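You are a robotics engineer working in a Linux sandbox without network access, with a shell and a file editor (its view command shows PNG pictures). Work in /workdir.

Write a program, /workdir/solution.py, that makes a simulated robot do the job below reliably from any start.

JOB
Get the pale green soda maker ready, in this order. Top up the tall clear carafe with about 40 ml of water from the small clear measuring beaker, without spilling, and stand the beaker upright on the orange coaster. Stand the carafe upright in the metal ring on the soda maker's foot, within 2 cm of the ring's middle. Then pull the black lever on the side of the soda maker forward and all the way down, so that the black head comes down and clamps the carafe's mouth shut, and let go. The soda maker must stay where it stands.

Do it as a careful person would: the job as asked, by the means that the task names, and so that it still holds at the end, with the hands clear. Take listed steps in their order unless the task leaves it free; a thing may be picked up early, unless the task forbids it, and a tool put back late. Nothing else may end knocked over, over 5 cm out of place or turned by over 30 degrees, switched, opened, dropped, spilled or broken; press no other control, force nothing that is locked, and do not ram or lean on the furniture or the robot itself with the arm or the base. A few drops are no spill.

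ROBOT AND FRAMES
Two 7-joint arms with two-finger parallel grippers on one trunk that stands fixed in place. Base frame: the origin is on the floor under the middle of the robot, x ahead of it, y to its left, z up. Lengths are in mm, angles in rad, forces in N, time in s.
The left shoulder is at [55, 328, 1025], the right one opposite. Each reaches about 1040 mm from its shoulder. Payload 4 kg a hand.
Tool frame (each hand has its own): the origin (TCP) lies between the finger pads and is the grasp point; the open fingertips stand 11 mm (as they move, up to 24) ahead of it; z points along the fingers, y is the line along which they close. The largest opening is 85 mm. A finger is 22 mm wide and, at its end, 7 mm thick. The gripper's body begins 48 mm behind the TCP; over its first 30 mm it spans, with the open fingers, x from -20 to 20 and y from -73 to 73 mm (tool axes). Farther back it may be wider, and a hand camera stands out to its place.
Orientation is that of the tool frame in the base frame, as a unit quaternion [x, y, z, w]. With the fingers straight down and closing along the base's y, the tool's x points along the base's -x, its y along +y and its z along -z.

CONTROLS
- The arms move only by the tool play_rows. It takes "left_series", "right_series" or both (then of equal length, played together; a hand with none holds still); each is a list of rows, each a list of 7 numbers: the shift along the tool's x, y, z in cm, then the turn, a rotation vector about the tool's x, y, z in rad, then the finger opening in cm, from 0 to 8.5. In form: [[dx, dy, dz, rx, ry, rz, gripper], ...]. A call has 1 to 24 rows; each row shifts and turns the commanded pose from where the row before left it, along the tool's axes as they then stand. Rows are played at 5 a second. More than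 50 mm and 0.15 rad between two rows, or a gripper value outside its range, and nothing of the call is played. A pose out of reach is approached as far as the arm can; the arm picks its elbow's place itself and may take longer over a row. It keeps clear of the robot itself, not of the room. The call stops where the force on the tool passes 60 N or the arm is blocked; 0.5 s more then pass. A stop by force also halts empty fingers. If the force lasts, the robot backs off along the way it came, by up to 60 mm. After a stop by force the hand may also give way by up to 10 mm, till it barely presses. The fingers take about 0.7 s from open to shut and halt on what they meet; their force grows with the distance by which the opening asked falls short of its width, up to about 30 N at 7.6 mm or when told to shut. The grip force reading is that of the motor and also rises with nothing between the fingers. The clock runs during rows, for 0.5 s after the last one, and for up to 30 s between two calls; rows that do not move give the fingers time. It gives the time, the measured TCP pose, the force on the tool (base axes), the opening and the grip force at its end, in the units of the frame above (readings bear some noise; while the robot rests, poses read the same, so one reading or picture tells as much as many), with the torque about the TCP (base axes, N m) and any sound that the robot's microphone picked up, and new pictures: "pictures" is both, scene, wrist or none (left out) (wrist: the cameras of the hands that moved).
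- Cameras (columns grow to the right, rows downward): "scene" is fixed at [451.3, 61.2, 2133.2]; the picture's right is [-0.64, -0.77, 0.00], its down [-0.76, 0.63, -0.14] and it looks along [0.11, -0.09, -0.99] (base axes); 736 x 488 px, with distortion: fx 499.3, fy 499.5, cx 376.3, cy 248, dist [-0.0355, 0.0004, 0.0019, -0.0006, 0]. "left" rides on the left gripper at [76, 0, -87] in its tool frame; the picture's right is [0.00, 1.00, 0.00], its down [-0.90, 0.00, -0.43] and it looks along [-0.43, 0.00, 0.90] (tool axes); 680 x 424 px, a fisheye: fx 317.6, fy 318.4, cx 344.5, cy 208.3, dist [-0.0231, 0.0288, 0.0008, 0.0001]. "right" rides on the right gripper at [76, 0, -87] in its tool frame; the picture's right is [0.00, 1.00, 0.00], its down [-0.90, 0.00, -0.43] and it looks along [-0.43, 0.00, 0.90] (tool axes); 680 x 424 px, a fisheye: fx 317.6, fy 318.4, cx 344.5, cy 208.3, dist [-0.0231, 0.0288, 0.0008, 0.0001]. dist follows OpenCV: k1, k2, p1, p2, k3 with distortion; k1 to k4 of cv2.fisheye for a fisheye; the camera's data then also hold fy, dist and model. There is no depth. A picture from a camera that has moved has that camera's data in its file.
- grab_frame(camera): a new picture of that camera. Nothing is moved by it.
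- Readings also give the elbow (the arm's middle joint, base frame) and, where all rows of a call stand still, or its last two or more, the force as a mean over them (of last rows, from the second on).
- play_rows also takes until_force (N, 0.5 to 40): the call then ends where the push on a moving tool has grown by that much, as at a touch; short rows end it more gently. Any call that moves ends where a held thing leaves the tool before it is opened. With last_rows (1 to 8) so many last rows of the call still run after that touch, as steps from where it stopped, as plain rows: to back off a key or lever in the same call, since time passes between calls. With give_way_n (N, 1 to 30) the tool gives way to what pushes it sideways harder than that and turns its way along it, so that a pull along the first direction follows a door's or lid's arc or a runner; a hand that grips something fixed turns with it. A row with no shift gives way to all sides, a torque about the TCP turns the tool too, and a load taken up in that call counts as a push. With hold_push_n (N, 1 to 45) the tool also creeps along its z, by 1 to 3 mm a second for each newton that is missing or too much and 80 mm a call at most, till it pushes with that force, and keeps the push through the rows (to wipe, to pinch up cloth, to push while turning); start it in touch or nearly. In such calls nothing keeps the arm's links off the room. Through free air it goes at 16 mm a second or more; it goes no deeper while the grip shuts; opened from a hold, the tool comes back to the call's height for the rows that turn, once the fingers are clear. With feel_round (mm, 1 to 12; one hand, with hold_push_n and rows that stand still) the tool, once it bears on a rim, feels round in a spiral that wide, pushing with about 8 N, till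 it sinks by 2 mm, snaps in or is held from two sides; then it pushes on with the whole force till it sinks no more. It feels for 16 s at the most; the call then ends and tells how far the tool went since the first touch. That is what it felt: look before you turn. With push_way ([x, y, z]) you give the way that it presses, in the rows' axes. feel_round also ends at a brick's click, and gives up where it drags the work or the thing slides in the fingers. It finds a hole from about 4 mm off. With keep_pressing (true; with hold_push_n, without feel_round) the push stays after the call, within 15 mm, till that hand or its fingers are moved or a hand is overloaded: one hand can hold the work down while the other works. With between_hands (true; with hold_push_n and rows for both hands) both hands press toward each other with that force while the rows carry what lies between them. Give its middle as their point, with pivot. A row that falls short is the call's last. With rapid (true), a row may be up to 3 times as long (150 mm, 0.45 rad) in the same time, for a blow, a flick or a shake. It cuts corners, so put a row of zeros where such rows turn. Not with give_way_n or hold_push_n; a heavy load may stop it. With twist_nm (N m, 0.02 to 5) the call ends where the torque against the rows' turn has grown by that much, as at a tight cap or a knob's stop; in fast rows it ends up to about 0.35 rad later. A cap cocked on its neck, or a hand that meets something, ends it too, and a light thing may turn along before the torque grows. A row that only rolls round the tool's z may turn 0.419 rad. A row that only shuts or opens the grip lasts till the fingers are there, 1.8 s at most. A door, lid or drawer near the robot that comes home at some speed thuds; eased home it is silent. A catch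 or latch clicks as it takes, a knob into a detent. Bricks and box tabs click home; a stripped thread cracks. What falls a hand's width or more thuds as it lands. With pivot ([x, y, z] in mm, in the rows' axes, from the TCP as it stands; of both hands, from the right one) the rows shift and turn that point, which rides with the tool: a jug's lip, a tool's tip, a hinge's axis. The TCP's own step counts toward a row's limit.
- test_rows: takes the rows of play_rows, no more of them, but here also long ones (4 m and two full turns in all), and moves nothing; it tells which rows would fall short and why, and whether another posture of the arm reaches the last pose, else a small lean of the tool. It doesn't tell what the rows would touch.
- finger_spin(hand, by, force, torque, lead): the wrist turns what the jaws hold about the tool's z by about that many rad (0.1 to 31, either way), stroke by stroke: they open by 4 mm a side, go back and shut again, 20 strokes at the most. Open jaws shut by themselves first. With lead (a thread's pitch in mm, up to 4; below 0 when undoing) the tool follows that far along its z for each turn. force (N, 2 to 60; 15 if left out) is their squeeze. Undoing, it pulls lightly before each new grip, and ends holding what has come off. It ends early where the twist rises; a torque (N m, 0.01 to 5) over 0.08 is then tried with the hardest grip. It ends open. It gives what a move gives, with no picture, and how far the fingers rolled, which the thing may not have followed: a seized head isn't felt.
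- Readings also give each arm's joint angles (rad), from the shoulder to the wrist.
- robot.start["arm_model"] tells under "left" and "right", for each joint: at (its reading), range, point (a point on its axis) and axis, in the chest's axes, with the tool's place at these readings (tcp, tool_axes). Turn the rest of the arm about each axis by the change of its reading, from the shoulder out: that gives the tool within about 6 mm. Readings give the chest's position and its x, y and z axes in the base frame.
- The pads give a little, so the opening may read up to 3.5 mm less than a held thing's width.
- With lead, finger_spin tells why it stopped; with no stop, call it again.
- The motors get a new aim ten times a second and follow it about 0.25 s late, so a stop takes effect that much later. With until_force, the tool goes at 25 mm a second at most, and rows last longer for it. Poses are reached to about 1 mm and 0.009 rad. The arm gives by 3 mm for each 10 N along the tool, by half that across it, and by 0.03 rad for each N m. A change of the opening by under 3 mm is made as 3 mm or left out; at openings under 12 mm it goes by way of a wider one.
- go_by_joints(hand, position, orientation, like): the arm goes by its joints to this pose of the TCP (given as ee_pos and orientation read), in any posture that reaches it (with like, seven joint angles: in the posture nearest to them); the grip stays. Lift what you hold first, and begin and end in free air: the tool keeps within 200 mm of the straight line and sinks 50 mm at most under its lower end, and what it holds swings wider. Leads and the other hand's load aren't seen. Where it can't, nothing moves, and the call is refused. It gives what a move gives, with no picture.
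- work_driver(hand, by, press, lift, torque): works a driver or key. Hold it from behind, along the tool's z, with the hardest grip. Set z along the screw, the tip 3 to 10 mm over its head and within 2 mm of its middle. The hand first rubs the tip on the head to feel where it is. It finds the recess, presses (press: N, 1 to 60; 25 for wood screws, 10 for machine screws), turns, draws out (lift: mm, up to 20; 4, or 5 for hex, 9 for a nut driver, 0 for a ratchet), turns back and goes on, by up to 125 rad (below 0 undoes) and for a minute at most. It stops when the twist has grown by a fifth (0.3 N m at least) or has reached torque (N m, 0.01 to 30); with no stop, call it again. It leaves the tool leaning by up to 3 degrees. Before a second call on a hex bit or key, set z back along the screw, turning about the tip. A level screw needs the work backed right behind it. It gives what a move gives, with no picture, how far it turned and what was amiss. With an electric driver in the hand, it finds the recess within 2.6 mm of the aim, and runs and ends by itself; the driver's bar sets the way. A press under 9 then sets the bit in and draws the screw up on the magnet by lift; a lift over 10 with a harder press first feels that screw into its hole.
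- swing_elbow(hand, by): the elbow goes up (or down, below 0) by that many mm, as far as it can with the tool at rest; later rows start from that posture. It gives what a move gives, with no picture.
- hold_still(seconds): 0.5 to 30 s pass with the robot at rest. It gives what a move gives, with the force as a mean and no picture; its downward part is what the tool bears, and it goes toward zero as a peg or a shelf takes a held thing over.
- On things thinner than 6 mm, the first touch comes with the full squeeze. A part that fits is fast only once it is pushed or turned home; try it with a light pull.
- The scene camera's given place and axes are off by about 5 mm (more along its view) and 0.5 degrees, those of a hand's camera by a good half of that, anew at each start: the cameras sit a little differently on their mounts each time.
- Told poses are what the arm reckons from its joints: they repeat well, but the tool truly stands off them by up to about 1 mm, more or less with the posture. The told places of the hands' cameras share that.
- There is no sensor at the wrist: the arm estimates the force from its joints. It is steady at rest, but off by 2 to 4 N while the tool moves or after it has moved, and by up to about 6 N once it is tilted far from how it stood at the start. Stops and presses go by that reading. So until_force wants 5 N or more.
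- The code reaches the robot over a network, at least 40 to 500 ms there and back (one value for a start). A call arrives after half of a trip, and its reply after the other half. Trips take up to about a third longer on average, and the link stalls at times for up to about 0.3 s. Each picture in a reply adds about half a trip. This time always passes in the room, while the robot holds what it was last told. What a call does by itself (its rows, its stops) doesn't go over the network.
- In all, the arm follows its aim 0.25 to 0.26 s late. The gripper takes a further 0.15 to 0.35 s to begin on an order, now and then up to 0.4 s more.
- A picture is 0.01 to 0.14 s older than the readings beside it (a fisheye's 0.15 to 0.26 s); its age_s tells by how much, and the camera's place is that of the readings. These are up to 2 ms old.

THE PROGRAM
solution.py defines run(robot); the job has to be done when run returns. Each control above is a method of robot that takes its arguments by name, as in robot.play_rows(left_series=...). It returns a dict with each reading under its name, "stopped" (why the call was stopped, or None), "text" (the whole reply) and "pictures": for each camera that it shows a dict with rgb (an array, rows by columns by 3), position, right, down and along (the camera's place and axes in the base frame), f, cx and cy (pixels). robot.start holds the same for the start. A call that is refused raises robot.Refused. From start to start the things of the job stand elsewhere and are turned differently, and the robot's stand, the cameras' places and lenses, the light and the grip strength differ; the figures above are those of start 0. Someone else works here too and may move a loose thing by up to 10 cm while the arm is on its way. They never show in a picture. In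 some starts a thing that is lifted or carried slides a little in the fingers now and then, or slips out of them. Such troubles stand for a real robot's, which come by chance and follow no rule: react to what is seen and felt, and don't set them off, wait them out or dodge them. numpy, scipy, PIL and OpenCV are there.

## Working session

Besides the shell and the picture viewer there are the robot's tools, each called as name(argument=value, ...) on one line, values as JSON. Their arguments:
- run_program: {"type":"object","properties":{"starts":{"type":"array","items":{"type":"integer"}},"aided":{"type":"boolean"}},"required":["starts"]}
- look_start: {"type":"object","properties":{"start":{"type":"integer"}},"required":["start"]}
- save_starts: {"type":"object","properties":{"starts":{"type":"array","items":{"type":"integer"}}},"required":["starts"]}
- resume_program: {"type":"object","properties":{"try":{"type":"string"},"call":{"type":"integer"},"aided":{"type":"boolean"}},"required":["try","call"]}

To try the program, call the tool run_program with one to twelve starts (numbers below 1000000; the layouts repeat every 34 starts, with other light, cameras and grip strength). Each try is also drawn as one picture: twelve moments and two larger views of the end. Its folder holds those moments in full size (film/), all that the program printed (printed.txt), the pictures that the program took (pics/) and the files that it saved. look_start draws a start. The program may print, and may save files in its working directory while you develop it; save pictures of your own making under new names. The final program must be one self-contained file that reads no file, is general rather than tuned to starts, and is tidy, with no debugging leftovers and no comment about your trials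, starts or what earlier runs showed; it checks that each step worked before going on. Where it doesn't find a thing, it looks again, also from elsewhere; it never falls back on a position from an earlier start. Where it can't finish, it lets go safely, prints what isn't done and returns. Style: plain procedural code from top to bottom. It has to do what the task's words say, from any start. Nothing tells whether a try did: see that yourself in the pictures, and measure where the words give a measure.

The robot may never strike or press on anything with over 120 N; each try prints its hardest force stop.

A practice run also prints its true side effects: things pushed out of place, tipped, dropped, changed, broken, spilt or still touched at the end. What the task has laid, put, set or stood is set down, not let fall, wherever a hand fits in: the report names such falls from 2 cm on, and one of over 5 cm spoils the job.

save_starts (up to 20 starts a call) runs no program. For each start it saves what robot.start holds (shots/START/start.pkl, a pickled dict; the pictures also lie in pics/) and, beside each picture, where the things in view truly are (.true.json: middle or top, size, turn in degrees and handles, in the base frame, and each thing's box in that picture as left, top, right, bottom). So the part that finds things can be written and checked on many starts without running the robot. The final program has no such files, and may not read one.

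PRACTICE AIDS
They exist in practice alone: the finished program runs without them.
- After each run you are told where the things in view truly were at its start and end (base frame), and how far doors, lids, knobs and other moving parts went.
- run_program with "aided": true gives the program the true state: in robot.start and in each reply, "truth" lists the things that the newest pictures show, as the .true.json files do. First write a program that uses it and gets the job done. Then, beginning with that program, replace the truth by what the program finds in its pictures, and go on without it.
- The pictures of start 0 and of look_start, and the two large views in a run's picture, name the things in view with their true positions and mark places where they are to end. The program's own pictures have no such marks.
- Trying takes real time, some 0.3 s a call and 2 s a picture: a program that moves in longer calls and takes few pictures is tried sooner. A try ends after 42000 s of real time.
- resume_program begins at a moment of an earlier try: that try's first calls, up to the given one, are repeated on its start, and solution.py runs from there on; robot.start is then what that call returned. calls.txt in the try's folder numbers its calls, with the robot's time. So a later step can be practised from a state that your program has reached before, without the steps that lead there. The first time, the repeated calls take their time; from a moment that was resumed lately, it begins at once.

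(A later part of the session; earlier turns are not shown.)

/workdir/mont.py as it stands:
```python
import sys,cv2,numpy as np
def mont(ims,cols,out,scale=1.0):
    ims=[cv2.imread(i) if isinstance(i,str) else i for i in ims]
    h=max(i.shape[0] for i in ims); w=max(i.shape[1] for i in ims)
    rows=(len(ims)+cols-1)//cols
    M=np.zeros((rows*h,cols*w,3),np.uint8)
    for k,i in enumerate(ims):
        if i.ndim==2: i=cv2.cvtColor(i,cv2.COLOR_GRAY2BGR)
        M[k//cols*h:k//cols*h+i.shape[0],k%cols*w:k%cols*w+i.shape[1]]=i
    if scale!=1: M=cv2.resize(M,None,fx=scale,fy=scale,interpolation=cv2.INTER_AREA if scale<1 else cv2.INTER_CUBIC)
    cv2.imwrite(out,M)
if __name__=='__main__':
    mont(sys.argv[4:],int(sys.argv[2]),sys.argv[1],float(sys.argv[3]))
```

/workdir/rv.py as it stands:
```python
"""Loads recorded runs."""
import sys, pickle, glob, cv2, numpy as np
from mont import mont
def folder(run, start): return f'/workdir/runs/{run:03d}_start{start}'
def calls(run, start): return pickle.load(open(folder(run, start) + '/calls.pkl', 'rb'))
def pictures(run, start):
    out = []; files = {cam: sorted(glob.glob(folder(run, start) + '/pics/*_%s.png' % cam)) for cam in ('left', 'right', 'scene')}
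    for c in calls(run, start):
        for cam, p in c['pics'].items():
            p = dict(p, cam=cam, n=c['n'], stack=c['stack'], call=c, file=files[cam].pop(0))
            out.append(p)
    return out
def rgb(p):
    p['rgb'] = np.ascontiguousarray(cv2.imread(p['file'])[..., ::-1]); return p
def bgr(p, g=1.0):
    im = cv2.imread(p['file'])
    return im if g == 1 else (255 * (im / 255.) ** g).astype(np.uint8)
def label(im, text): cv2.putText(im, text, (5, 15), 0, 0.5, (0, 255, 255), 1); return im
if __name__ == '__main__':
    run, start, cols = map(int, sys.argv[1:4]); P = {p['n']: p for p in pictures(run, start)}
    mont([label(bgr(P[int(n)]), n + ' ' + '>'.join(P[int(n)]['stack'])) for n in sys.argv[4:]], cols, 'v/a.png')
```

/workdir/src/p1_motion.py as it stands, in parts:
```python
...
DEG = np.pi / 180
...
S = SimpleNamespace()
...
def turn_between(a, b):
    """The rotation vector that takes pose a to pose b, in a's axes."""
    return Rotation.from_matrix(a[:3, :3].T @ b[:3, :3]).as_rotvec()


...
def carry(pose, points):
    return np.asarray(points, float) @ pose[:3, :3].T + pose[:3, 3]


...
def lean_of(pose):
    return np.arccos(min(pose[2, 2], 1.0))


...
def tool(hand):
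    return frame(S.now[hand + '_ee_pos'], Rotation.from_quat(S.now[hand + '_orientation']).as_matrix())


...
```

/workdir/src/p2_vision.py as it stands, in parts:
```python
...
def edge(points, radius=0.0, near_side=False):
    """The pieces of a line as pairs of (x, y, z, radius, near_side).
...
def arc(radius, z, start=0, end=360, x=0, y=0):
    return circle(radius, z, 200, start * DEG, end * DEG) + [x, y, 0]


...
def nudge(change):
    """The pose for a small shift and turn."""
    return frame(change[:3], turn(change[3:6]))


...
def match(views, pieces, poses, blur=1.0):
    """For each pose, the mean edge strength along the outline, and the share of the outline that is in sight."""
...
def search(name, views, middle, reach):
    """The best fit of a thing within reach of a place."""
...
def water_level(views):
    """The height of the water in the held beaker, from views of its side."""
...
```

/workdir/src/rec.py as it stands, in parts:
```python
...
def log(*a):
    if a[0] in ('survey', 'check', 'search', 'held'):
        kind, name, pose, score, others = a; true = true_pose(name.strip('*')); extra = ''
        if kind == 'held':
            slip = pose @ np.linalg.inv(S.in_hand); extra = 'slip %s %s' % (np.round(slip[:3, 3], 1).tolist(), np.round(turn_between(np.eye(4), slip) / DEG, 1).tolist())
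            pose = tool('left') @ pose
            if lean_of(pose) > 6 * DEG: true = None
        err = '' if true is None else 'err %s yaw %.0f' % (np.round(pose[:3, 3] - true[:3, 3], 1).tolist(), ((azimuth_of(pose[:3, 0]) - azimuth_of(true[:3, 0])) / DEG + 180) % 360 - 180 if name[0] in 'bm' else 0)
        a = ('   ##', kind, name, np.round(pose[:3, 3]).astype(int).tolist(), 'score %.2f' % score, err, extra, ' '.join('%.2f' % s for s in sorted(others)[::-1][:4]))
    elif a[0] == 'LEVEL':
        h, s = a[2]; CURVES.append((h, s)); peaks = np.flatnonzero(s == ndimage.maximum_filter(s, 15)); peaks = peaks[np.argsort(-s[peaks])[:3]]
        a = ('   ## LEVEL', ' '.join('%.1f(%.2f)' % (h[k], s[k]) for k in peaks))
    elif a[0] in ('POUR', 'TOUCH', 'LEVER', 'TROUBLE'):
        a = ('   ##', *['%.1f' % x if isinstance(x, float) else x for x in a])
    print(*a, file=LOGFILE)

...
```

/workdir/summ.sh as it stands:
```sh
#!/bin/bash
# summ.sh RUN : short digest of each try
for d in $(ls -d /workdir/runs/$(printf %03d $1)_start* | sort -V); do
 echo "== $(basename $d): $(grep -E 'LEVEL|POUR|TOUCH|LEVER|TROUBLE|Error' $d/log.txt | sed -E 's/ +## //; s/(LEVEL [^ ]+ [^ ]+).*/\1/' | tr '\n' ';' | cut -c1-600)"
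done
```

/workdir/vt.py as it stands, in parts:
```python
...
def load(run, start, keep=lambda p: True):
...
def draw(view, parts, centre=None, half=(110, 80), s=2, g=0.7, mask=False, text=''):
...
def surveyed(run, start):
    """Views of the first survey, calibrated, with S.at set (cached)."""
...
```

```bash
cd /workdir; ./summ.sh 14 | cut -c1-420; grep -n -E 'gauge' runs/014_start4/log.txt | head -24 | cut -c1-170
```

```text
== 014_start0: LEVEL 9.0(0.04) 50.6(0.00);POUR -12.6 82.0;LEVEL 9.0(0.96) 14.5(0.17);POUR -14.1 82.0;LEVEL 50.2(0.00) 51.0(0.00);POUR -15.6 82.0;LEVEL 9.0(0.11) 35.8(0.00);TROUBLE too little water has left the beaker;LEVEL 9.0(0.01) 50.9(0.00);POUR -12.6 82.0;LEVEL 51.1(0.00) 51.9(0.00);POUR -14.1 82.0;LEVEL 34.1(0.00) 35.0(0.00);POUR -15.6 82.0;LEVEL 36.7(0.00) 36.6(0.00);TROUBLE too little water has left the beaker
== 014_start4: LEVEL 9.0(0.23) 34.3(0.00);POUR -12.6 82.0;LEVEL 9.0(0.65) 51.0(0.00);POUR -14.1 82.0;LEVEL 50.9(0.00) 51.7(0.00);POUR -15.6 82.0;LEVEL 9.0(0.07) 50.9(0.00);TROUBLE too little water has left the beaker;LEVEL 9.0(0.28) 50.9(0.00);POUR -12.6 82.0;LEVEL 34.4(0.00) 35.8(0.00);POUR -14.1 82.0;LEVEL 50.9(0.00) 51.7(0.00);POUR -15.6 82.0;LEVEL 49.1(0.00) 50.0(0.00);TROUBLE too little water has left the beaker
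== 014_start18: LEVEL 9.0(0.12) 50.7(0.00);POUR -12.6 82.0;LEVEL 9.0(0.83) 11.7(0.11);POUR -14.1 82.0;LEVEL 9.0(0.23) 35.1(0.01);POUR -15.6 82.0;LEVEL 9.0(0.14) 35.0(0.03);TROUBLE too little water has left the beaker;LEVEL 9.0(0.27) 59.2(0.00);POUR -12.6 82.0;LEVEL 34.9(0.02) 35.8(0.00);POUR -14.1 82.0;LEVEL 42.9(0.00) 42.8(0.00);POUR -15.6 82.0;LEVEL 44.8(0.00) 44.9(0.00);TROUBLE too little water has left the beaker
== 014_start23: LEVEL 9.0(0.03) 50.5(0.00);POUR -12.6 82.0;LEVEL 9.0(0.39) 36.4(0.00);POUR -14.1 82.0;LEVEL 34.8(0.01) 35.6(0.00);POUR -15.6 82.0;LEVEL 36.8(0.00) 37.5(0.00);TROUBLE too little water has left the beaker;LEVEL 38.0(0.00) 38.7(0.00);POUR -12.6 82.0;LEVEL 41.6(0.00) 41.5(0.00);POUR -14.1 82.0;LEVEL 10.1(0.06) 53.1(0.00);POUR -15.6 82.0;LEVEL 55.3(0.11) 56.2(0.00);TROUBLE too little water has left the bea
45:45 t141.1 top_up>gauge>travel>hop  l [469.3, 210.2, 1234.5] q[0.3, 0.3, 0.1, 0.9, -0.0, 2.0, -1.5] F[1.4, 0.1, 0.4] gap 50.8
46:46 t144.1 top_up>gauge>travel>hop  r [460.3, -230.3, 1116.3] q[-0.2, -0.2, 0.0, 2.1, -0.9, 0.8, 1.3] F[-0.7, 0.9, 3.8] gap 85.3
47:47 t149.0 top_up>gauge>travel>hop  r [481.9, -150.5, 1075.1] q[0.0, -0.1, -0.4, 2.1, 0.0, 0.3, -0.0] F[0.8, -0.4, 2.1] gap 85.3
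48:48 t152.4 top_up>gauge>travel>hop  r [503.9, -67.7, 1080.0] q[0.6, 0.1, -0.1, 2.3, -0.7, -0.4, 0.7] F[-0.1, 1.2, 2.2] gap 85.3
49:49 t155.5 top_up>gauge>travel>hop  r [397.9, 132.6, 1147.2] q[1.0, 0.3, -0.1, 2.4, -0.3, -1.1, 0.2] F[-1.1, 0.1, 3.8] gap 85.3
50:51 t-1.0 top_up>gauge>look left
51:52 t-1.0 top_up>gauge>look right
53:53 t160.7 top_up>gauge>slide>play  l [469.5, 210.7, 1219.4] q[0.3, 0.3, 0.1, 0.9, -0.0, 1.9, -1.5] F[1.3, 1.5, 1.0] gap 50.8
54:55 t-1.0 top_up>gauge>look right
55:56 t164.3 top_up>gauge>slide>play  l [469.0, 210.8, 1204.0] q[0.3, 0.3, 0.1, 1.0, -0.0, 1.8, -1.5] F[0.0, 0.5, 0.4] gap 50.8
56:58 t-1.0 top_up>gauge>look right
58:59 t169.9 top_up>gauge>travel>hop  r [477.6, -139.1, 1041.4] q[0.6, -0.0, 0.1, 2.4, -0.8, -0.3, 0.9] F[-0.2, -0.6, 1.9] gap 85.3
59:60 t173.3 top_up>gauge>travel>hop  r [441.5, -233.6, 1028.4] q[-0.0, -0.1, 0.1, 2.4, -1.1, 0.5, 1.5] F[-0.7, 0.3, 2.1] gap 85.3
60:61 t176.9 top_up>gauge>travel>hop  r [396.8, -227.2, 1235.6] q[-0.6, -0.3, 0.1, 2.2, -1.3, 1.4, 1.8] F[-1.9, 1.2, 3.0] gap 85.3
77:72 t202.1 top_up>gauge>travel>hop  l [469.0, 210.9, 1235.1] q[0.3, 0.3, 0.0, 0.8, -0.0, 2.0, -1.6] F[0.0, -0.4, 0.7] gap 50.8
78:73 t205.2 top_up>gauge>travel>hop  r [459.4, -231.2, 1115.6] q[-0.2, -0.2, 0.0, 2.1, -1.0, 0.8, 1.3] F[-1.5, 2.2, 3.6] gap 85.3
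79:74 t210.1 top_up>gauge>travel>hop  r [480.6, -151.8, 1073.6] q[-0.0, -0.1, -0.4, 2.1, 0.0, 0.3, -0.0] F[0.6, -1.1, 0.6] gap 85.3
80:75 t213.4 top_up>gauge>travel>hop  r [503.4, -69.2, 1079.9] q[0.6, 0.1, -0.1, 2.3, -0.7, -0.4, 0.8] F[0.7, 0.1, 0.9] gap 85.3
81:76 t216.4 top_up>gauge>travel>hop  r [397.6, 133.5, 1147.9] q[1.1, 0.3, -0.0, 2.4, -0.3, -1.1, 0.1] F[0.1, -0.5, 4.6] gap 85.3
82:78 t-1.0 top_up>gauge>look left
83:79 t-1.0 top_up>gauge>look right
85:80 t221.6 top_up>gauge>slide>play  l [469.4, 210.5, 1219.7] q[0.3, 0.3, 0.0, 0.9, 0.0, 1.9, -1.6] F[0.3, 1.0, 2.1] gap 50.8
86:82 t-1.0 top_up>gauge>look right
87:83 t225.2 top_up>gauge>slide>play  l [469.5, 210.3, 1204.3] q[0.3, 0.3, 0.0, 1.0, 0.0, 1.8, -1.6] F[-0.1, 0.7, -0.1] gap 50.8
```

```bash
cd /workdir; python rv.py 14 4 2 51 52 58 79
```

```text
(no output)
```

View /workdir/v/a.png

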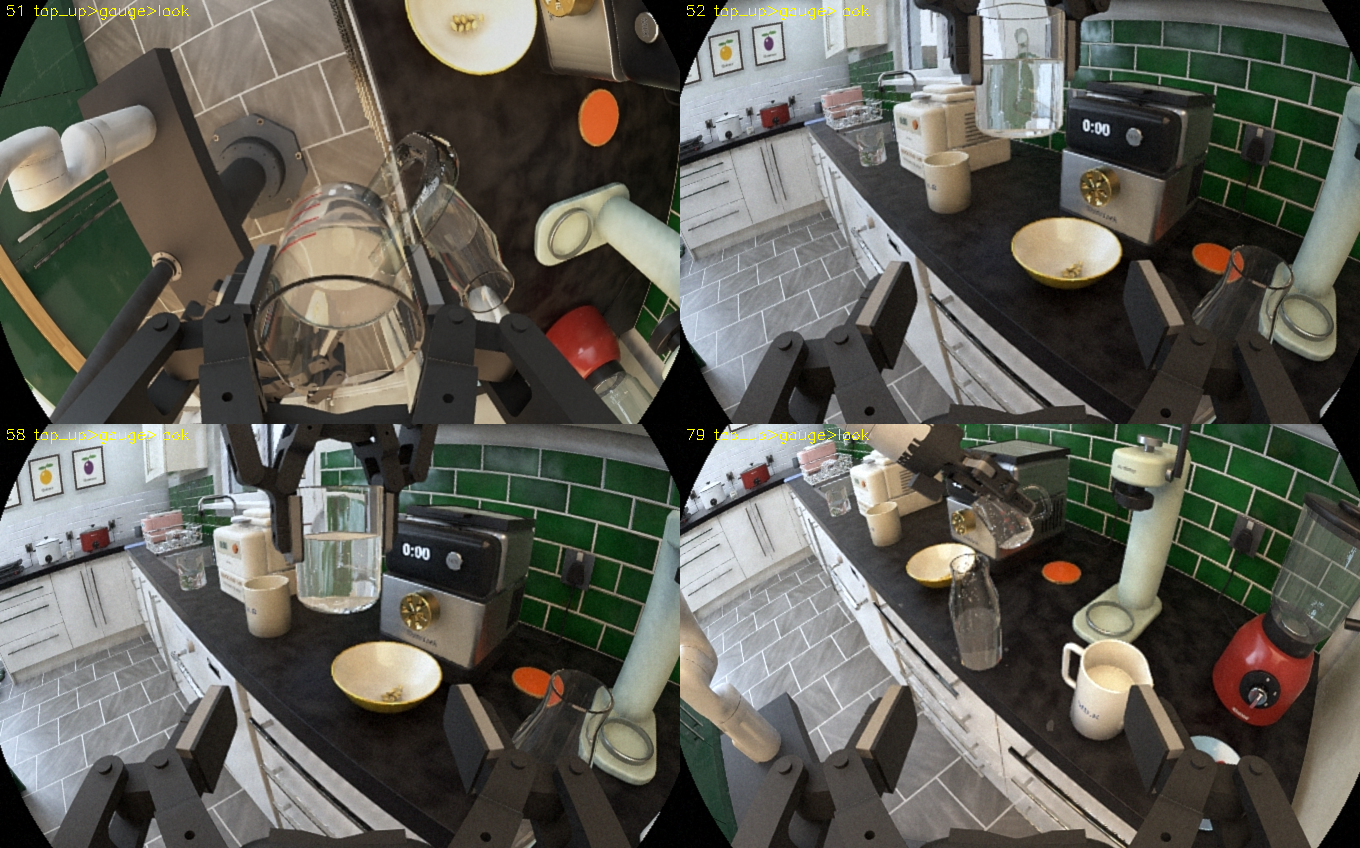

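```bash
cd /workdir && ls runs/014_start4/pics | head -8; ls runs/014_start4/pics | wc -l;  for s in 0 23; do echo "== $s"; n=$(grep -n 'slipped out' runs/014_start$s/log.txt | head -1 | cut -d: -f1); sed -n "$((n-8)),$((n+1))p" runs/014_start$s/log.txt | cut -c1-230; grep '## held' runs/014_start$s/log.txt | sed -E 's/.*score ([0-9.]+).*slip (.*)/\1 \2/' | tr '\n' ';' | cut -c1-1500; echo; done
```

```text
000_left.json
000_left.png
000_right.json
000_right.png
000_scene.json
000_scene.png
008_left.json
008_left.png
526
== 0
   ## survey maker [703, -59, 910] score 1.12 err [-1.7, 1.2, 0.0] yaw 0  1.12 0.36 0.30 0.25
   ## survey coaster [813, 137, 910] score 1.61 err [-2.8, 0.9, 0.0] yaw 0  1.61 0.00 0.00 0.00
   ## survey carafe [468, 43, 910] score 0.69 err [-0.8, 1.3, 0.0] yaw 0  0.69 0.34 0.31 0.29
943 t2186.9 top_up>lift>slide>play  l [536.1, 331.2, 1207.8] q[0.1, -0.1, 0.1, 1.6, 0.0, 1.0, -0.0] F[1.8, 1.5, -1.8] gap 49.3
944 t2191.2 top_up>gauge>travel>hop  l [482.2, 225.3, 1246.4] q[0.7, 0.1, 0.0, 1.3, 0.6, 1.5, -1.2] F[1.1, 0.9, -0.3] gap 20.5
   STOP stopped (left hand): the held thing left the tool; the commanded pose is now the measured one
   >> heard: thud
   >> stopped (left hand): the held thing left the tool; the commanded pose is now the measured one
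   ## TROUBLE the beaker slipped out of the fingers
945 t2193.5 back_off>slide>play  l [481.6, 227.0, 1355.7] q[0.7, 0.2, 0.0, 0.8, 0.6, 1.8, -1.0] F[2.4, 1.9, -1.0] gap 0.0
0.70 [-0.1, 2.0, 0.0] [0.3, -0.4, -0.2] ;0.50 [1.1, -1.0, 0.5] [-0.1, -0.6, 0.1] ;0.58 [-1.4, -0.8, -0.4] [0.0, -0.1, 0.1] ;0.49 [3.8, 0.5, 0.7] [-0.2, -0.0, 0.6] ;0.46 [-1.9, -0.3, 0.0] [0.1, -0.1, 0.5] ;0.38 [3.3, 0.3, -0.7] [-0.1, -6.8, 0.3] ;0.44 [-2.5, -0.7, 0.9] [-0.0, 0.5, 0.4] ;0.33 [2.2, 0.3, 3.7] [-0.3, -4.5, 0.3] ;0.30 [0.2, 0.6, -0.4] [-0.0, -0.0, -0.0] ;0.27 [-1.1, -0.2, 1.0] [-0.4, -0.1, 0.5] ;0.31 [1.0, -0.7, 1.1] [-0.1, -0.1, 0.2] ;0.31 [0.5, -0.1, 0.6] [-0.3, -0.4, 0.6] ;0.32 [-0.7, -0.4, -0.3] [-0.2, 0.0, 0.0] ;0.32 [-1.8, 0.4, -0.3] [-0.3, -8.4, 0.3] ;0.39 [-0.4, -0.7, 0.1] [0.1, -0.3, -0.0] ;0.38 [1.9, 0.7, 1.5] [0.1, -4.0, 0.0] ;0.40 [-1.3, 0.2, -0.2] [-0.4, -4.1, 0.3] ;0.43 [-0.7, 0.0, 3.0] [0.4, -0.1, 0.1] ;0.41 [-4.4, -0.8, 1.6] [0.5, -0.1, -0.1] ;0.39 [0.3, -0.3, 19.5] [0.3, -8.0, -0.0] ;0.55 [-2.0, 1.1, 4.6] [0.0, 0.5, 0.0] ;0.52 [-0.2, -0.7, -0.6] [0.4, -1.3, -0.2] ;0.54 [1.0, 0.8, 1.0] [-0.4, -0.3, 0.1] ;0.54 [-1.1, -0.7, -1.2] [0.4, -0.4, -0.1] ;0.58 [0.9, 0.6, 1.1] [-0.3, 0.0, 0.2] ;0.56 [-0.8, -0.7, -0.9] [0.4, -0.2, -0.1] ;0.58 [0.7, 0.7, 0.8] [-0.3, 0.2, 0.1] ;0.44 [0.6, -0.3, 2.3] [-0.1, -4.2, 0.1] ;0.55 [-0.4, -0.6, -2.0] [0.5, 0.1, -0.4] ;0.52 [0.8, 0.8, 1.4] [-0.3, 0.0, 0.2] ;0.54 [-0.6, -0.5, -1.0] [0.4, 0.0, -0.3] ;0.48 [1.3, 0.3, 1.9] [-0.4, -4.5, 0.2] ;0.52 [-1.3, -0.3, -0.8] [0.2, -0.5, -0.1] ;0.46 [-0.7, 0.6, 3.7] [-0.2, -8.2, 0.4] ;0.52 [-0.1, -0.0, -0.0] [0.1, -0.2, 0.0] ;0.62 [-2.3, -0.4, 1.4] [0.0, -4.2, 0.2] ;0.47 [-1.6, 0.4, 1.

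== 23
381 t973.2 top_up>gauge>travel>hop  l [533.5, 188.2, 1232.9] q[0.7, 0.2, 0.1, 1.2, 0.4, 1.5, -1.0] F[0.0, 2.6, 0.4] gap 49.3
382 t975.2 top_up>gauge>travel>hop  l [474.9, 214.8, 1261.4] q[0.7, 0.2, 0.1, 1.1, 0.5, 1.7, -1.3] F[0.3, 1.7, -0.3] gap 49.3
383 t980.5 top_up>gauge>travel>hop  r [409.4, -133.6, 1099.0] q[-0.1, -0.3, -0.3, 2.2, -0.6, 0.5, 0.6] F[1.4, 1.6, -1.6] gap 85.1
384 t984.5 top_up>gauge>travel>hop  r [495.7, -44.9, 1076.4] q[0.8, 0.1, -0.0, 2.2, -1.5, -0.4, 1.4] F[0.0, 1.6, -1.6] gap 85.1
385 t987.4 top_up>gauge>travel>hop  r [504.5, -21.7, 1094.9] q[0.9, 0.2, 0.0, 2.2, -1.0, -0.7, 0.9] F[-1.9, 3.2, 0.3] gap 85.1
   STOP stopped (left hand): the held thing left the tool; the commanded pose is now the measured one
   >> heard: thud
   >> stopped (left hand): the held thing left the tool; the commanded pose is now the measured one
   ## TROUBLE the beaker slipped out of the fingers
386 t989.2 back_off>slide>play  l [474.4, 215.1, 1311.9] q[0.7, 0.2, 0.1, 0.9, 0.6, 1.9, -1.2] F[1.1, 1.5, -0.1] gap 0.0
0.44 [-6.6, 0.3, 5.2] [0.4, -7.4, -0.3] ;0.55 [4.6, -0.6, -5.4] [-0.1, 7.5, -0.1] ;0.87 [0.1, 0.0, 0.7] [0.2, -0.2, -0.2] ;0.63 [-0.7, 1.0, 0.9] [0.5, -0.5, 0.2] ;0.72 [-0.3, -1.1, -0.3] [-0.4, 0.2, -0.4] ;0.54 [0.8, 1.1, 3.6] [0.4, -7.2, 0.1] ;0.64 [-0.5, -1.0, -0.1] [-1.0, 0.5, 0.2] ;0.52 [1.3, 0.8, 0.3] [0.4, 0.1, -0.0] ;0.57 [-0.9, -0.6, -0.3] [-0.4, -3.7, -0.1] ;0.52 [-0.6, 0.8, 1.0] [0.2, 0.6, -0.0] ;0.46 [-0.2, -0.0, 1.7] [0.1, -0.7, -0.0] ;0.56 [0.3, -1.0, 0.7] [-0.6, -4.1, -0.2] ;0.54 [-2.0, 1.1, 1.5] [0.3, 0.9, 0.3] ;0.58 [-7.9, -1.0, 6.5] [-0.4, -3.8, -0.1] ;0.52 [-2.3, 0.7, 2.4] [0.2, 0.1, 0.3] ;0.57 [-3.4, -1.1, 2.0] [-0.3, -0.5, -0.2] ;0.52 [0.6, 1.3, 0.6] [0.3, -0.0, 0.0] ;0.55 [0.2, 0.1, -0.1] [0.4, -0.0, 0.2] ;0.55 [-2.6, -1.2, -0.4] [-0.1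, -0.5, -0.1] ;0.49 [0.7, 1.0, 0.7] [0.0, -0.1, -0.2] ;0.58 [-0.5, -0.7, -0.7] [-0.2, -0.4, 0.0] ;0.63 [-0.2, -0.4, 0.7] [0.0, -0.3, 0.1] ;
```

```bash
cd /workdir && python - <<'E'
s=open('rv.py').read()
s=s.replace("sorted(glob.glob(folder(run, start) + '/pics/*_%s.png' % cam))","sorted(glob.glob(folder(run, start) + '/pics/*_%s.png' % cam), key=lambda f: int(f.split('/')[-1].split('_')[0]))")
open('rv.py','w').write(s)
E
cat > slips.py <<'E'
import re,sys,ast,numpy as np
for a in sys.argv[1:]:
    run,start=a.split('_'); L=open(f'/workdir/runs/{int(run):03d}_start{start}/log.txt').read().split('\n'); ctx=[];t=0;out=[];n=0
    for l in L:
        m=re.match(r'(\d+) t([\d.]+) (\S+)',l)
        if m and ' l [' in l:
            t=float(m[2]); w=[x for x in m[3].split('>') if x in('pour','travel','lift','lower','gauge','take','back_off')]; ctx+=w[-1:]; gap=l.split()[-1]
        m=re.search(r'## held (\w+).*score ([\d.]+).*slip (\[.*?\]) (\[.*?\])',l)
        if m:
            n+=1; s,r=ast.literal_eval(m[3]),ast.literal_eval(m[4])
            if abs(r[1])>2 or abs(s[2])>2.5 or abs(s[0])>4: out.append('%.0f %s%s x%.0f z%.0f r%.0f'%(t,m[1][0],'P' if 'pour' in ctx else '',s[0],s[2],r[1]))
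            ctx=[]
    print(a,n,'checks:','; '.join(out))
E
python slips.py 14_0 14_4 14_18 14_23 13_0 13_1 13_6 13_9 13_12 13_18 12_0 12_12; grep -h -o 'gap [45][0-9.]*' runs/014_start23/log.txt | uniq -c | tr '\n' ' ' | sed 's/  */ /g' | cut -c1-900
```

```text
14_0 48 checks: 291 bP x3 z-1 r-7; 366 bP x2 z4 r-4; 668 b x-2 z-0 r-8; 779 b x2 z2 r-4; 830 b x-1 z-0 r-4; 845 bP x-1 z3 r-0; 948 b x-4 z2 r-0; 978 b x0 z20 r-8; 988 b x-2 z5 r0; 1306 b x1 z2 r-4; 1456 bP x1 z2 r-4; 1534 bP x-1 z4 r-8; 1670 b x-2 z1 r-4; 1813 bP x-5 z7 r4; 1956 b x6 z-5 r-8; 1970 bP x-2 z0 r8; 2020 b x3 z0 r-8
14_4 58 checks: 516 b x2 z2 r-5; 603 bP x0 z-6 r0; 686 b x-2 z3 r-4; 753 bP x-9 z-7 r-4; 802 b x-10 z-2 r-4; 991 b x-3 z5 r0; 1058 bP x-1 z0 r-3; 1105 b x1 z-3 r-3; 1129 bP x-1 z-6 r-1
14_18 60 checks: 255 b x2 z1 r-4; 547 b x0 z3 r4; 563 bP x-1 z4 r-1; 716 b x1 z6 r-3; 832 b x1 z3 r-1; 848 bP x-1 z4 r-5; 896 b x0 z2 r-3; 915 bP x-1 z3 r-3; 1048 b x2 z1 r-4; 1110 bP x2 z0 r-8; 1253 bP x1 z1 r-4; 1398 b x1 z-0 r-4; 1499 bP x-3 z0 r-4; 1664 b x0 z3 r-0; 1722 b x-2 z3 r-4; 1745 bP x-0 z2 r4; 1960 b x-5 z6 r-0; 2023 bP x-4 z4 r-0; 2231 b x-5 z5 r-0; 2352 bP x-4 z3 r-0; 2462 b x2 z0 r-4
14_23 22 checks: 143 b x-7 z5 r-7; 160 b x5 z-5 r8; 282 bP x1 z4 r-7; 397 b x-1 z-0 r-4; 556 b x0 z1 r-4; 631 b x-8 z6 r-4
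13_0 4 checks: 117 b x4 z-3 r2; 147 b x-6 z4 r-2; 532 b x6 z2 r-4
13_1 9 checks: 
13_6 4 checks: 477 b x0 z0 r-3
13_9 4 checks: 
13_12 7 checks: 524 c x-17 z2 r5
13_18 4 checks: 
12_0 8 checks: 220 b x-3 z4 r-1
12_12 4 checks: 
 4 gap 51.5 4 gap 50.6 29 gap 49.6 11 gap 49.3 15 gap 49.6 55 gap 49.3 2 gap 56.0 
```

```bash
cd /workdir && export OMP_NUM_THREADS=1 OPENBLAS_NUM_THREADS=1; cat > t_true_hand.py <<'E'
"""True in-hand poses from the aided truth, at every grip check."""
from vt import *
def true_in_hand(t, left, guess):
    def miss(c):
        p = left @ nudge(c) @ guess
        return np.r_[carry(p, [-19.5, 0, 35]) - t['centre'], carry(p, [-57.5, 0, 38]) - t['handles'][0], (lean_of(p) / DEG - t['tilt']) * 1.0, c[1] / 1.0, c[3] / 0.005, c[5] / 0.1, c[4] / 2]
    r = optimize.least_squares(miss, np.zeros(6)); return nudge(r.x) @ guess, np.abs(r.fun[:7]).max()
def checks(run, start):
    C = rv.calls(run, start); S.now = {}; out = []
    for k, c in enumerate(C):
        S.now.update(c['reply'])
        if c['held'] == 'beaker' and 'left' in c['pics']:
            T = [t for t in c['reply'].get('truth') or [] if 'beaker' in t['name']]
            after = next((d['in_hand'] for d in C[k + 1:k + 3] if not d['pics']), None)
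            if T and after is not None: out.append(dict(n=c['n'], stack=c['stack'], t=T[0], left=tool('left'), before=c['in_hand'], after=after, time=S.now['time'], gap=S.now['left_finger_gap']))
    return out
def rel(a, b):
    d = a @ np.linalg.inv(b); return d[0, 3], d[2, 3], turn_between(np.eye(4), d)[1] / DEG
if __name__ == '__main__':
    for a in sys.argv[1:]:
        K = checks(*map(int, a.split('_'))); g = K[0]['before']; print(a)
        for k in K[:26]:
            true, e = true_in_hand(k['t'], k['left'], k['after'])
            print(' %d t%.0f %s gap %.1f res %.1f true x%.1f z%.1f r%.1f' % (k['n'], k['time'], k['stack'][1][:6], k['gap'], e, *rel(true, g)), ' est-true x%.1f z%.1f r%.1f' % rel(k['after'], true))
E
python t_true_hand.py 14_0 14_23
```

```text
14_0
 45 t130 take_b gap 51.7 res 0.7 true x-0.5 z-0.5 r-0.2  est-true x0.3 z0.5 r-0.2
 54 t162 gauge gap 51.3 res 0.4 true x1.0 z-0.2 r-0.3  est-true x-0.2 z0.8 r-0.7
 68 t187 check_ gap 51.3 res 0.4 true x1.0 z-0.4 r-0.3  est-true x-0.2 z0.9 r-0.7
 75 t198 check_ gap 51.3 res 0.8 true x1.3 z-0.8 r-0.4  est-true x-1.8 z0.9 r-0.7
 87 t237 gauge gap 49.5 res 0.4 true x3.2 z0.5 r-0.3  est-true x-0.0 z0.3 r-0.8
 101 t263 check_ gap 49.5 res 0.5 true x2.9 z0.4 r-0.3  est-true x0.3 z0.4 r-0.8
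 108 t274 check_ gap 49.5 res 0.7 true x3.6 z-0.3 r-0.8  est-true x-2.2 z1.1 r-0.3
 120 t313 gauge gap 49.5 res 0.6 true x3.7 z2.0 r-6.0  est-true x0.8 z-1.8 r-1.9
 134 t338 check_ gap 49.5 res 0.3 true x3.9 z1.6 r-6.3  est-true x0.6 z-1.4 r-1.6
 139 t348 check_ gap 49.5 res 0.5 true x3.8 z1.4 r-6.0  est-true x-1.6 z-0.3 r-1.5
 152 t388 gauge gap 49.5 res 0.2 true x4.2 z4.4 r-11.0  est-true x-0.0 z0.6 r-1.0
 189 t483 gauge gap 49.5 res 1.8 true x4.3 z4.1 r-11.6  est-true x-0.0 z0.5 r-0.4
 203 t508 check_ gap 49.5 res 1.8 true x5.0 z3.3 r-11.9  est-true x-0.8 z1.2 r-0.1
 208 t518 check_ gap 49.3 res 0.6 true x5.7 z5.4 r-21.2  est-true x-2.1 z0.1 r9.2
 221 t559 gauge gap 49.3 res 0.3 true x3.2 z7.3 r-22.7  est-true x0.7 z-0.9 r10.7
 235 t584 check_ gap 49.3 res 0.4 true x2.9 z6.2 r-23.6  est-true x1.2 z0.2 r11.5
 240 t594 check_ gap 49.3 res 0.7 true x4.1 z5.8 r-24.4  est-true x0.6 z1.4 r11.8
 253 t634 gauge gap 49.5 res 0.3 true x2.9 z7.0 r-23.1  est-true x0.9 z-0.3 r10.6
 267 t660 check_ gap 49.5 res 0.5 true x3.4 z7.2 r-23.1  est-true x0.4 z-0.5 r10.6
 272 t670 check_ gap 49.5 res 0.5 true x4.1 z6.4 r-24.1  est-true x-2.0 z0.2 r3.2
 288 t714 gauge gap 49.3 res 1.0 true x2.7 z7.5 r-21.7  est-true x-0.7 z-1.0 r0.5
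 324 t800 gauge gap 49.5 res 0.5 true x2.1 z8.5 r-24.1  est-true x1.4 z-0.5 r-1.1
 338 t826 check_ gap 49.3 res 0.5 true x2.7 z8.5 r-24.6  est-true x0.8 z-0.4 r-0.7
 342 t831 check_ gap 49.3 res 0.7 true x3.3 z7.9 r-29.6  est-true x-1.8 z0.3 r0.2
 354 t866 gauge gap 49.5 res 2.0 true x-0.8 z11.4 r-29.8  est-true x1.5 z-0.2 r0.3
 368 t892 check_ gap 49.3 res 2.1 true x-0.6 z11.4 r-29.7  est-true x1.3 z-0.2 r0.3
14_23
 45 t144 take_b gap 51.5 res 0.9 true x1.2 z1.4 r0.1  est-true x-7.6 z3.7 r-7.5
 50 t162 take_b gap 50.6 res 0.5 true x-1.1 z2.0 r-0.3  est-true x-0.2 z-1.4 r0.4
 71 t200 take_b gap 49.6 res 0.4 true x-0.1 z0.2 r0.2  est-true x0.2 z0.5 r-0.4
 82 t229 gauge gap 49.6 res 0.4 true x-0.4 z0.3 r-0.2  est-true x-0.2 z1.3 r-0.8
 94 t252 check_ gap 49.6 res 0.5 true x-0.5 z0.1 r-0.1  est-true x-0.1 z1.5 r-0.8
 99 t262 check_ gap 49.6 res 0.3 true x-0.5 z1.0 r0.4  est-true x-0.3 z0.3 r-1.2
 110 t297 gauge gap 49.6 res 0.6 true x-0.7 z4.6 r-6.4  est-true x0.7 z0.2 r-1.1
 122 t320 check_ gap 49.6 res 0.5 true x-0.2 z4.6 r-6.6  est-true x0.2 z0.2 r-1.0
 127 t330 check_ gap 49.6 res 0.5 true x-0.6 z4.4 r-5.7  est-true x0.0 z0.3 r-0.9
 138 t366 gauge gap 49.6 res 0.5 true x-0.4 z5.0 r-5.4  est-true x1.2 z-0.0 r-1.2
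 150 t389 check_ gap 49.6 res 0.3 true x-0.1 z4.0 r-7.2  est-true x0.7 z0.9 r0.6
 155 t399 check_ gap 49.3 res 0.6 true x-1.5 z5.4 r-8.3  est-true x1.1 z-0.7 r-1.9
 166 t435 gauge gap 49.3 res 1.0 true x-1.6 z5.6 r-7.9  est-true x0.6 z0.1 r-1.7
 197 t524 gauge gap 49.6 res 0.8 true x-2.4 z7.0 r-10.1  est-true x0.9 z0.4 r-0.1
 209 t547 check_ gap 49.6 res 0.4 true x-2.6 z7.3 r-9.9  est-true x1.1 z0.1 r-0.2
 214 t558 check_ gap 49.6 res 0.7 true x-4.0 z9.4 r-11.0  est-true x2.8 z-1.2 r-3.0
 225 t594 gauge gap 49.6 res 0.5 true x-4.1 z9.1 r-11.0  est-true x0.8 z0.5 r-2.1
 237 t617 check_ gap 49.6 res 0.5 true x-7.1 z11.8 r-14.8  est-true x3.0 z-2.6 r2.0
 245 t633 check_ gap 49.3 res 0.1 true x-12.1 z15.2 r-16.3  est-true x-0.1 z0.5 r-0.1
 259 t673 gauge gap 49.3 res 0.5 true x-14.4 z17.5 r-13.6  est-true x0.8 z1.3 r-3.0
 271 t696 check_ gap 49.3 res 0.5 true x-13.6 z17.4 r-13.8  est-true x-0.0 z1.3 r-2.8
 278 t710 check_ gap 49.3 res 0.4 true x-15.8 z18.9 r-14.4  est-true x-1.4 z1.8 r-2.6
 289 t746 gauge gap 49.3 res 0.5 true x-16.3 z19.7 r-13.8  est-true x0.1 z1.8 r-3.4
 321 t835 gauge gap 49.3 res 0.7 true x-16.5 z19.4 r-14.4  est-true x0.3 z1.9 r-3.1
 333 t858 check_ gap 49.3 res 0.5 true x-15.8 z19.5 r-14.5  est-true x-0.5 z1.7 r-2.9
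 340 t872 check_ gap 49.3 res 0.4 true x-19.9 z19.9 r-18.7  est-true x-0.6 z-0.5 r1.2
```

```bash
cd /workdir; free -g | head -2; export OMP_NUM_THREADS=1 OPENBLAS_NUM_THREADS=1; cat > t_held.py <<'E'
from t_true_hand import *
import vt
def cases(run, start, count=18):
    surveyed(run, start); M = dict(S.mount); K = checks(run, start)[:count]; ns = {k['n'] + d for k in K for d in (0, 1)}
    ns |= {k['n'] + d for k in K for d in (4, 7) if k['stack'][1] == 'gauge'}
    V = load(run, start, lambda p: p['n'] in ns); S.mount = M
    for v in V: v.pose = v.told @ nudge(M[v.camera]); v.rgb = v.rgb.astype(np.uint8); v.grey = v.grey.astype(np.uint8)
    for k in K:
        k['views'] = [v for v in V if v.n in (k['n'], k['n'] + 1)]; k['side'] = [v for v in V if v.n in (k['n'] + 1, k['n'] + 4, k['n'] + 7) and v.camera == 'right']
        k['true'] = true_in_hand(k['t'], k['left'], k['after'])[0]; k['id'] = '%d_%d:%d' % (run, start, k['n'])
    return K
def all_cases():
    f = '/tmp/held_cases.pkl'
    if not os.path.exists(f):
        K = [k for s in (0, 4, 18, 23) for k in cases(14, s)]
        for k in K:
            for v in k['views'] + k['side']: v.lens = {a: b for a, b in v.lens.items() if a not in ('rgb', 'call')}
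        pickle.dump(K, open(f, 'wb'))
    return pickle.load(open(f, 'rb'))
if __name__ == '__main__':
    K = all_cases(); S.held = 'beaker'; ims = []
    for k in K:
        if k['stack'][1] == 'gauge':
            S.in_hand = k['true']
            for v in k['side']: v.clear[:] = True
            l = water_level(k['side']); h, s = S.dbg; peaks = np.flatnonzero(s == ndimage.maximum_filter(s, 15)); peaks = peaks[np.argsort(-s[peaks])[:3]]
            print(k['id'], ' '.join('%.1f(%.2f)' % (h[j], s[j]) for j in peaks), 'single', [round(float(water_level([v])), 1) for v in k['side']])
            if len([i for i in ims if i[0] == k['id'].split(':')[0]]) < 6:
                for v in k['side']: ims.append((k['id'].split(':')[0], draw(v, [(edge(arc(24.3, l), 0, True)[::4], v.left @ S.in_hand)], carry(v.left @ S.in_hand, [0, 0, 30]), (55, 62), 2, 1)))
    mont([i[1] for i in ims], 6, 'v/a.png')
E
python t_held.py
```

```text
               total        used        free      shared  buff/cache   available
Mem:               3           0           3           0           0           3
14_0:54 36.3(1.61) 9.0(-0.07) 39.6(-0.37) single [36.2, 36.3, 36.6]
14_0:87 9.0(0.87) 10.6(0.68) 14.0(0.35) single [9.0, 10.6, 14.2]
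14_0:120 9.0(0.49) 59.9(0.09) 15.6(-0.02) single [59.9, 9.0, 13.0]
14_0:152 9.0(-0.15) 12.7(-0.32) 16.9(-0.51) single [59.9, 16.3, 9.0]
14_0:189 12.8(-0.03) 9.0(-0.08) 52.4(-0.52) single [44.5, 46.9, 11.5]
14_0:221 9.0(0.53) 59.1(-0.33) 14.0(-0.60) single [59.1, 9.0, 9.5]
14_0:253 9.0(0.77) 59.9(-0.02) 13.1(-0.36) single [59.3, 9.0, 9.2]
14_4:51 41.6(1.70) 9.0(0.21) 13.6(-0.70) single [41.4, 41.6, 41.9]
14_4:78 9.0(0.75) 57.2(-0.57) 26.3(-0.70) single [9.0, 10.9, 14.2]
14_4:105 9.0(-0.05) 13.3(-0.17) 27.0(-0.63) single [9.0, 9.0, 13.0]
14_4:132 9.0(-0.24) 26.4(-0.53) 54.3(-0.71) single [13.2, 54.3, 9.0]
14_4:161 9.0(0.40) 55.7(-0.53) 27.2(-0.57) single [9.0, 55.7, 9.0]
14_4:189 9.0(-0.04) 27.3(-0.56) 22.3(-0.63) single [22.3, 55.8, 9.3]
14_4:217 10.6(-0.19) 9.0(-0.23) 49.3(-0.28) single [39.5, 53.4, 9.0]
14_18:52 35.6(1.06) 9.0(-0.10) 25.0(-0.17) single [36.1, 35.7, 35.5]
14_18:84 9.0(0.07) 10.5(0.03) 25.1(-0.42) single [23.9, 9.0, 13.9]
14_18:117 9.0(-0.06) 10.8(-0.11) 59.9(-0.29) single [10.8, 56.7, 10.8]
14_18:147 9.0(0.09) 11.6(-0.22) 59.2(-0.24) single [58.6, 9.0, 11.7]
14_18:178 9.0(-0.06) 58.0(-0.08) 11.3(-0.11) single [57.5, 55.1, 11.3]
14_18:208 58.3(-0.01) 13.5(-0.36) 9.0(-0.41) single [49.7, 56.2, 58.9]
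14_18:238 10.0(-0.06) 13.6(-0.34) 36.6(-0.36) single [31.7, 10.0, 13.6]
14_23:82 37.1(1.81) 59.9(-0.08) 40.2(-0.14) single [36.8, 36.9, 37.2]
14_23:110 9.0(0.36) 59.9(-0.12) 12.6(-0.33) single [59.9, 58.1, 9.0]
14_23:138 9.0(-0.41) 59.9(-0.61) 46.9(-0.67) single [59.9, 46.3, 9.0]
14_23:166 59.9(-0.13) 9.0(-0.40) 10.6(-0.44) single [44.1, 53.5, 59.9]
14_23:197 59.9(-0.08) 55.2(-0.59) 46.1(-0.60) single [59.9, 54.6, 59.9]
14_23:225 56.0(-0.47) 23.5(-0.53) 34.3(-0.70) single [44.9, 55.7, 58.0]
```

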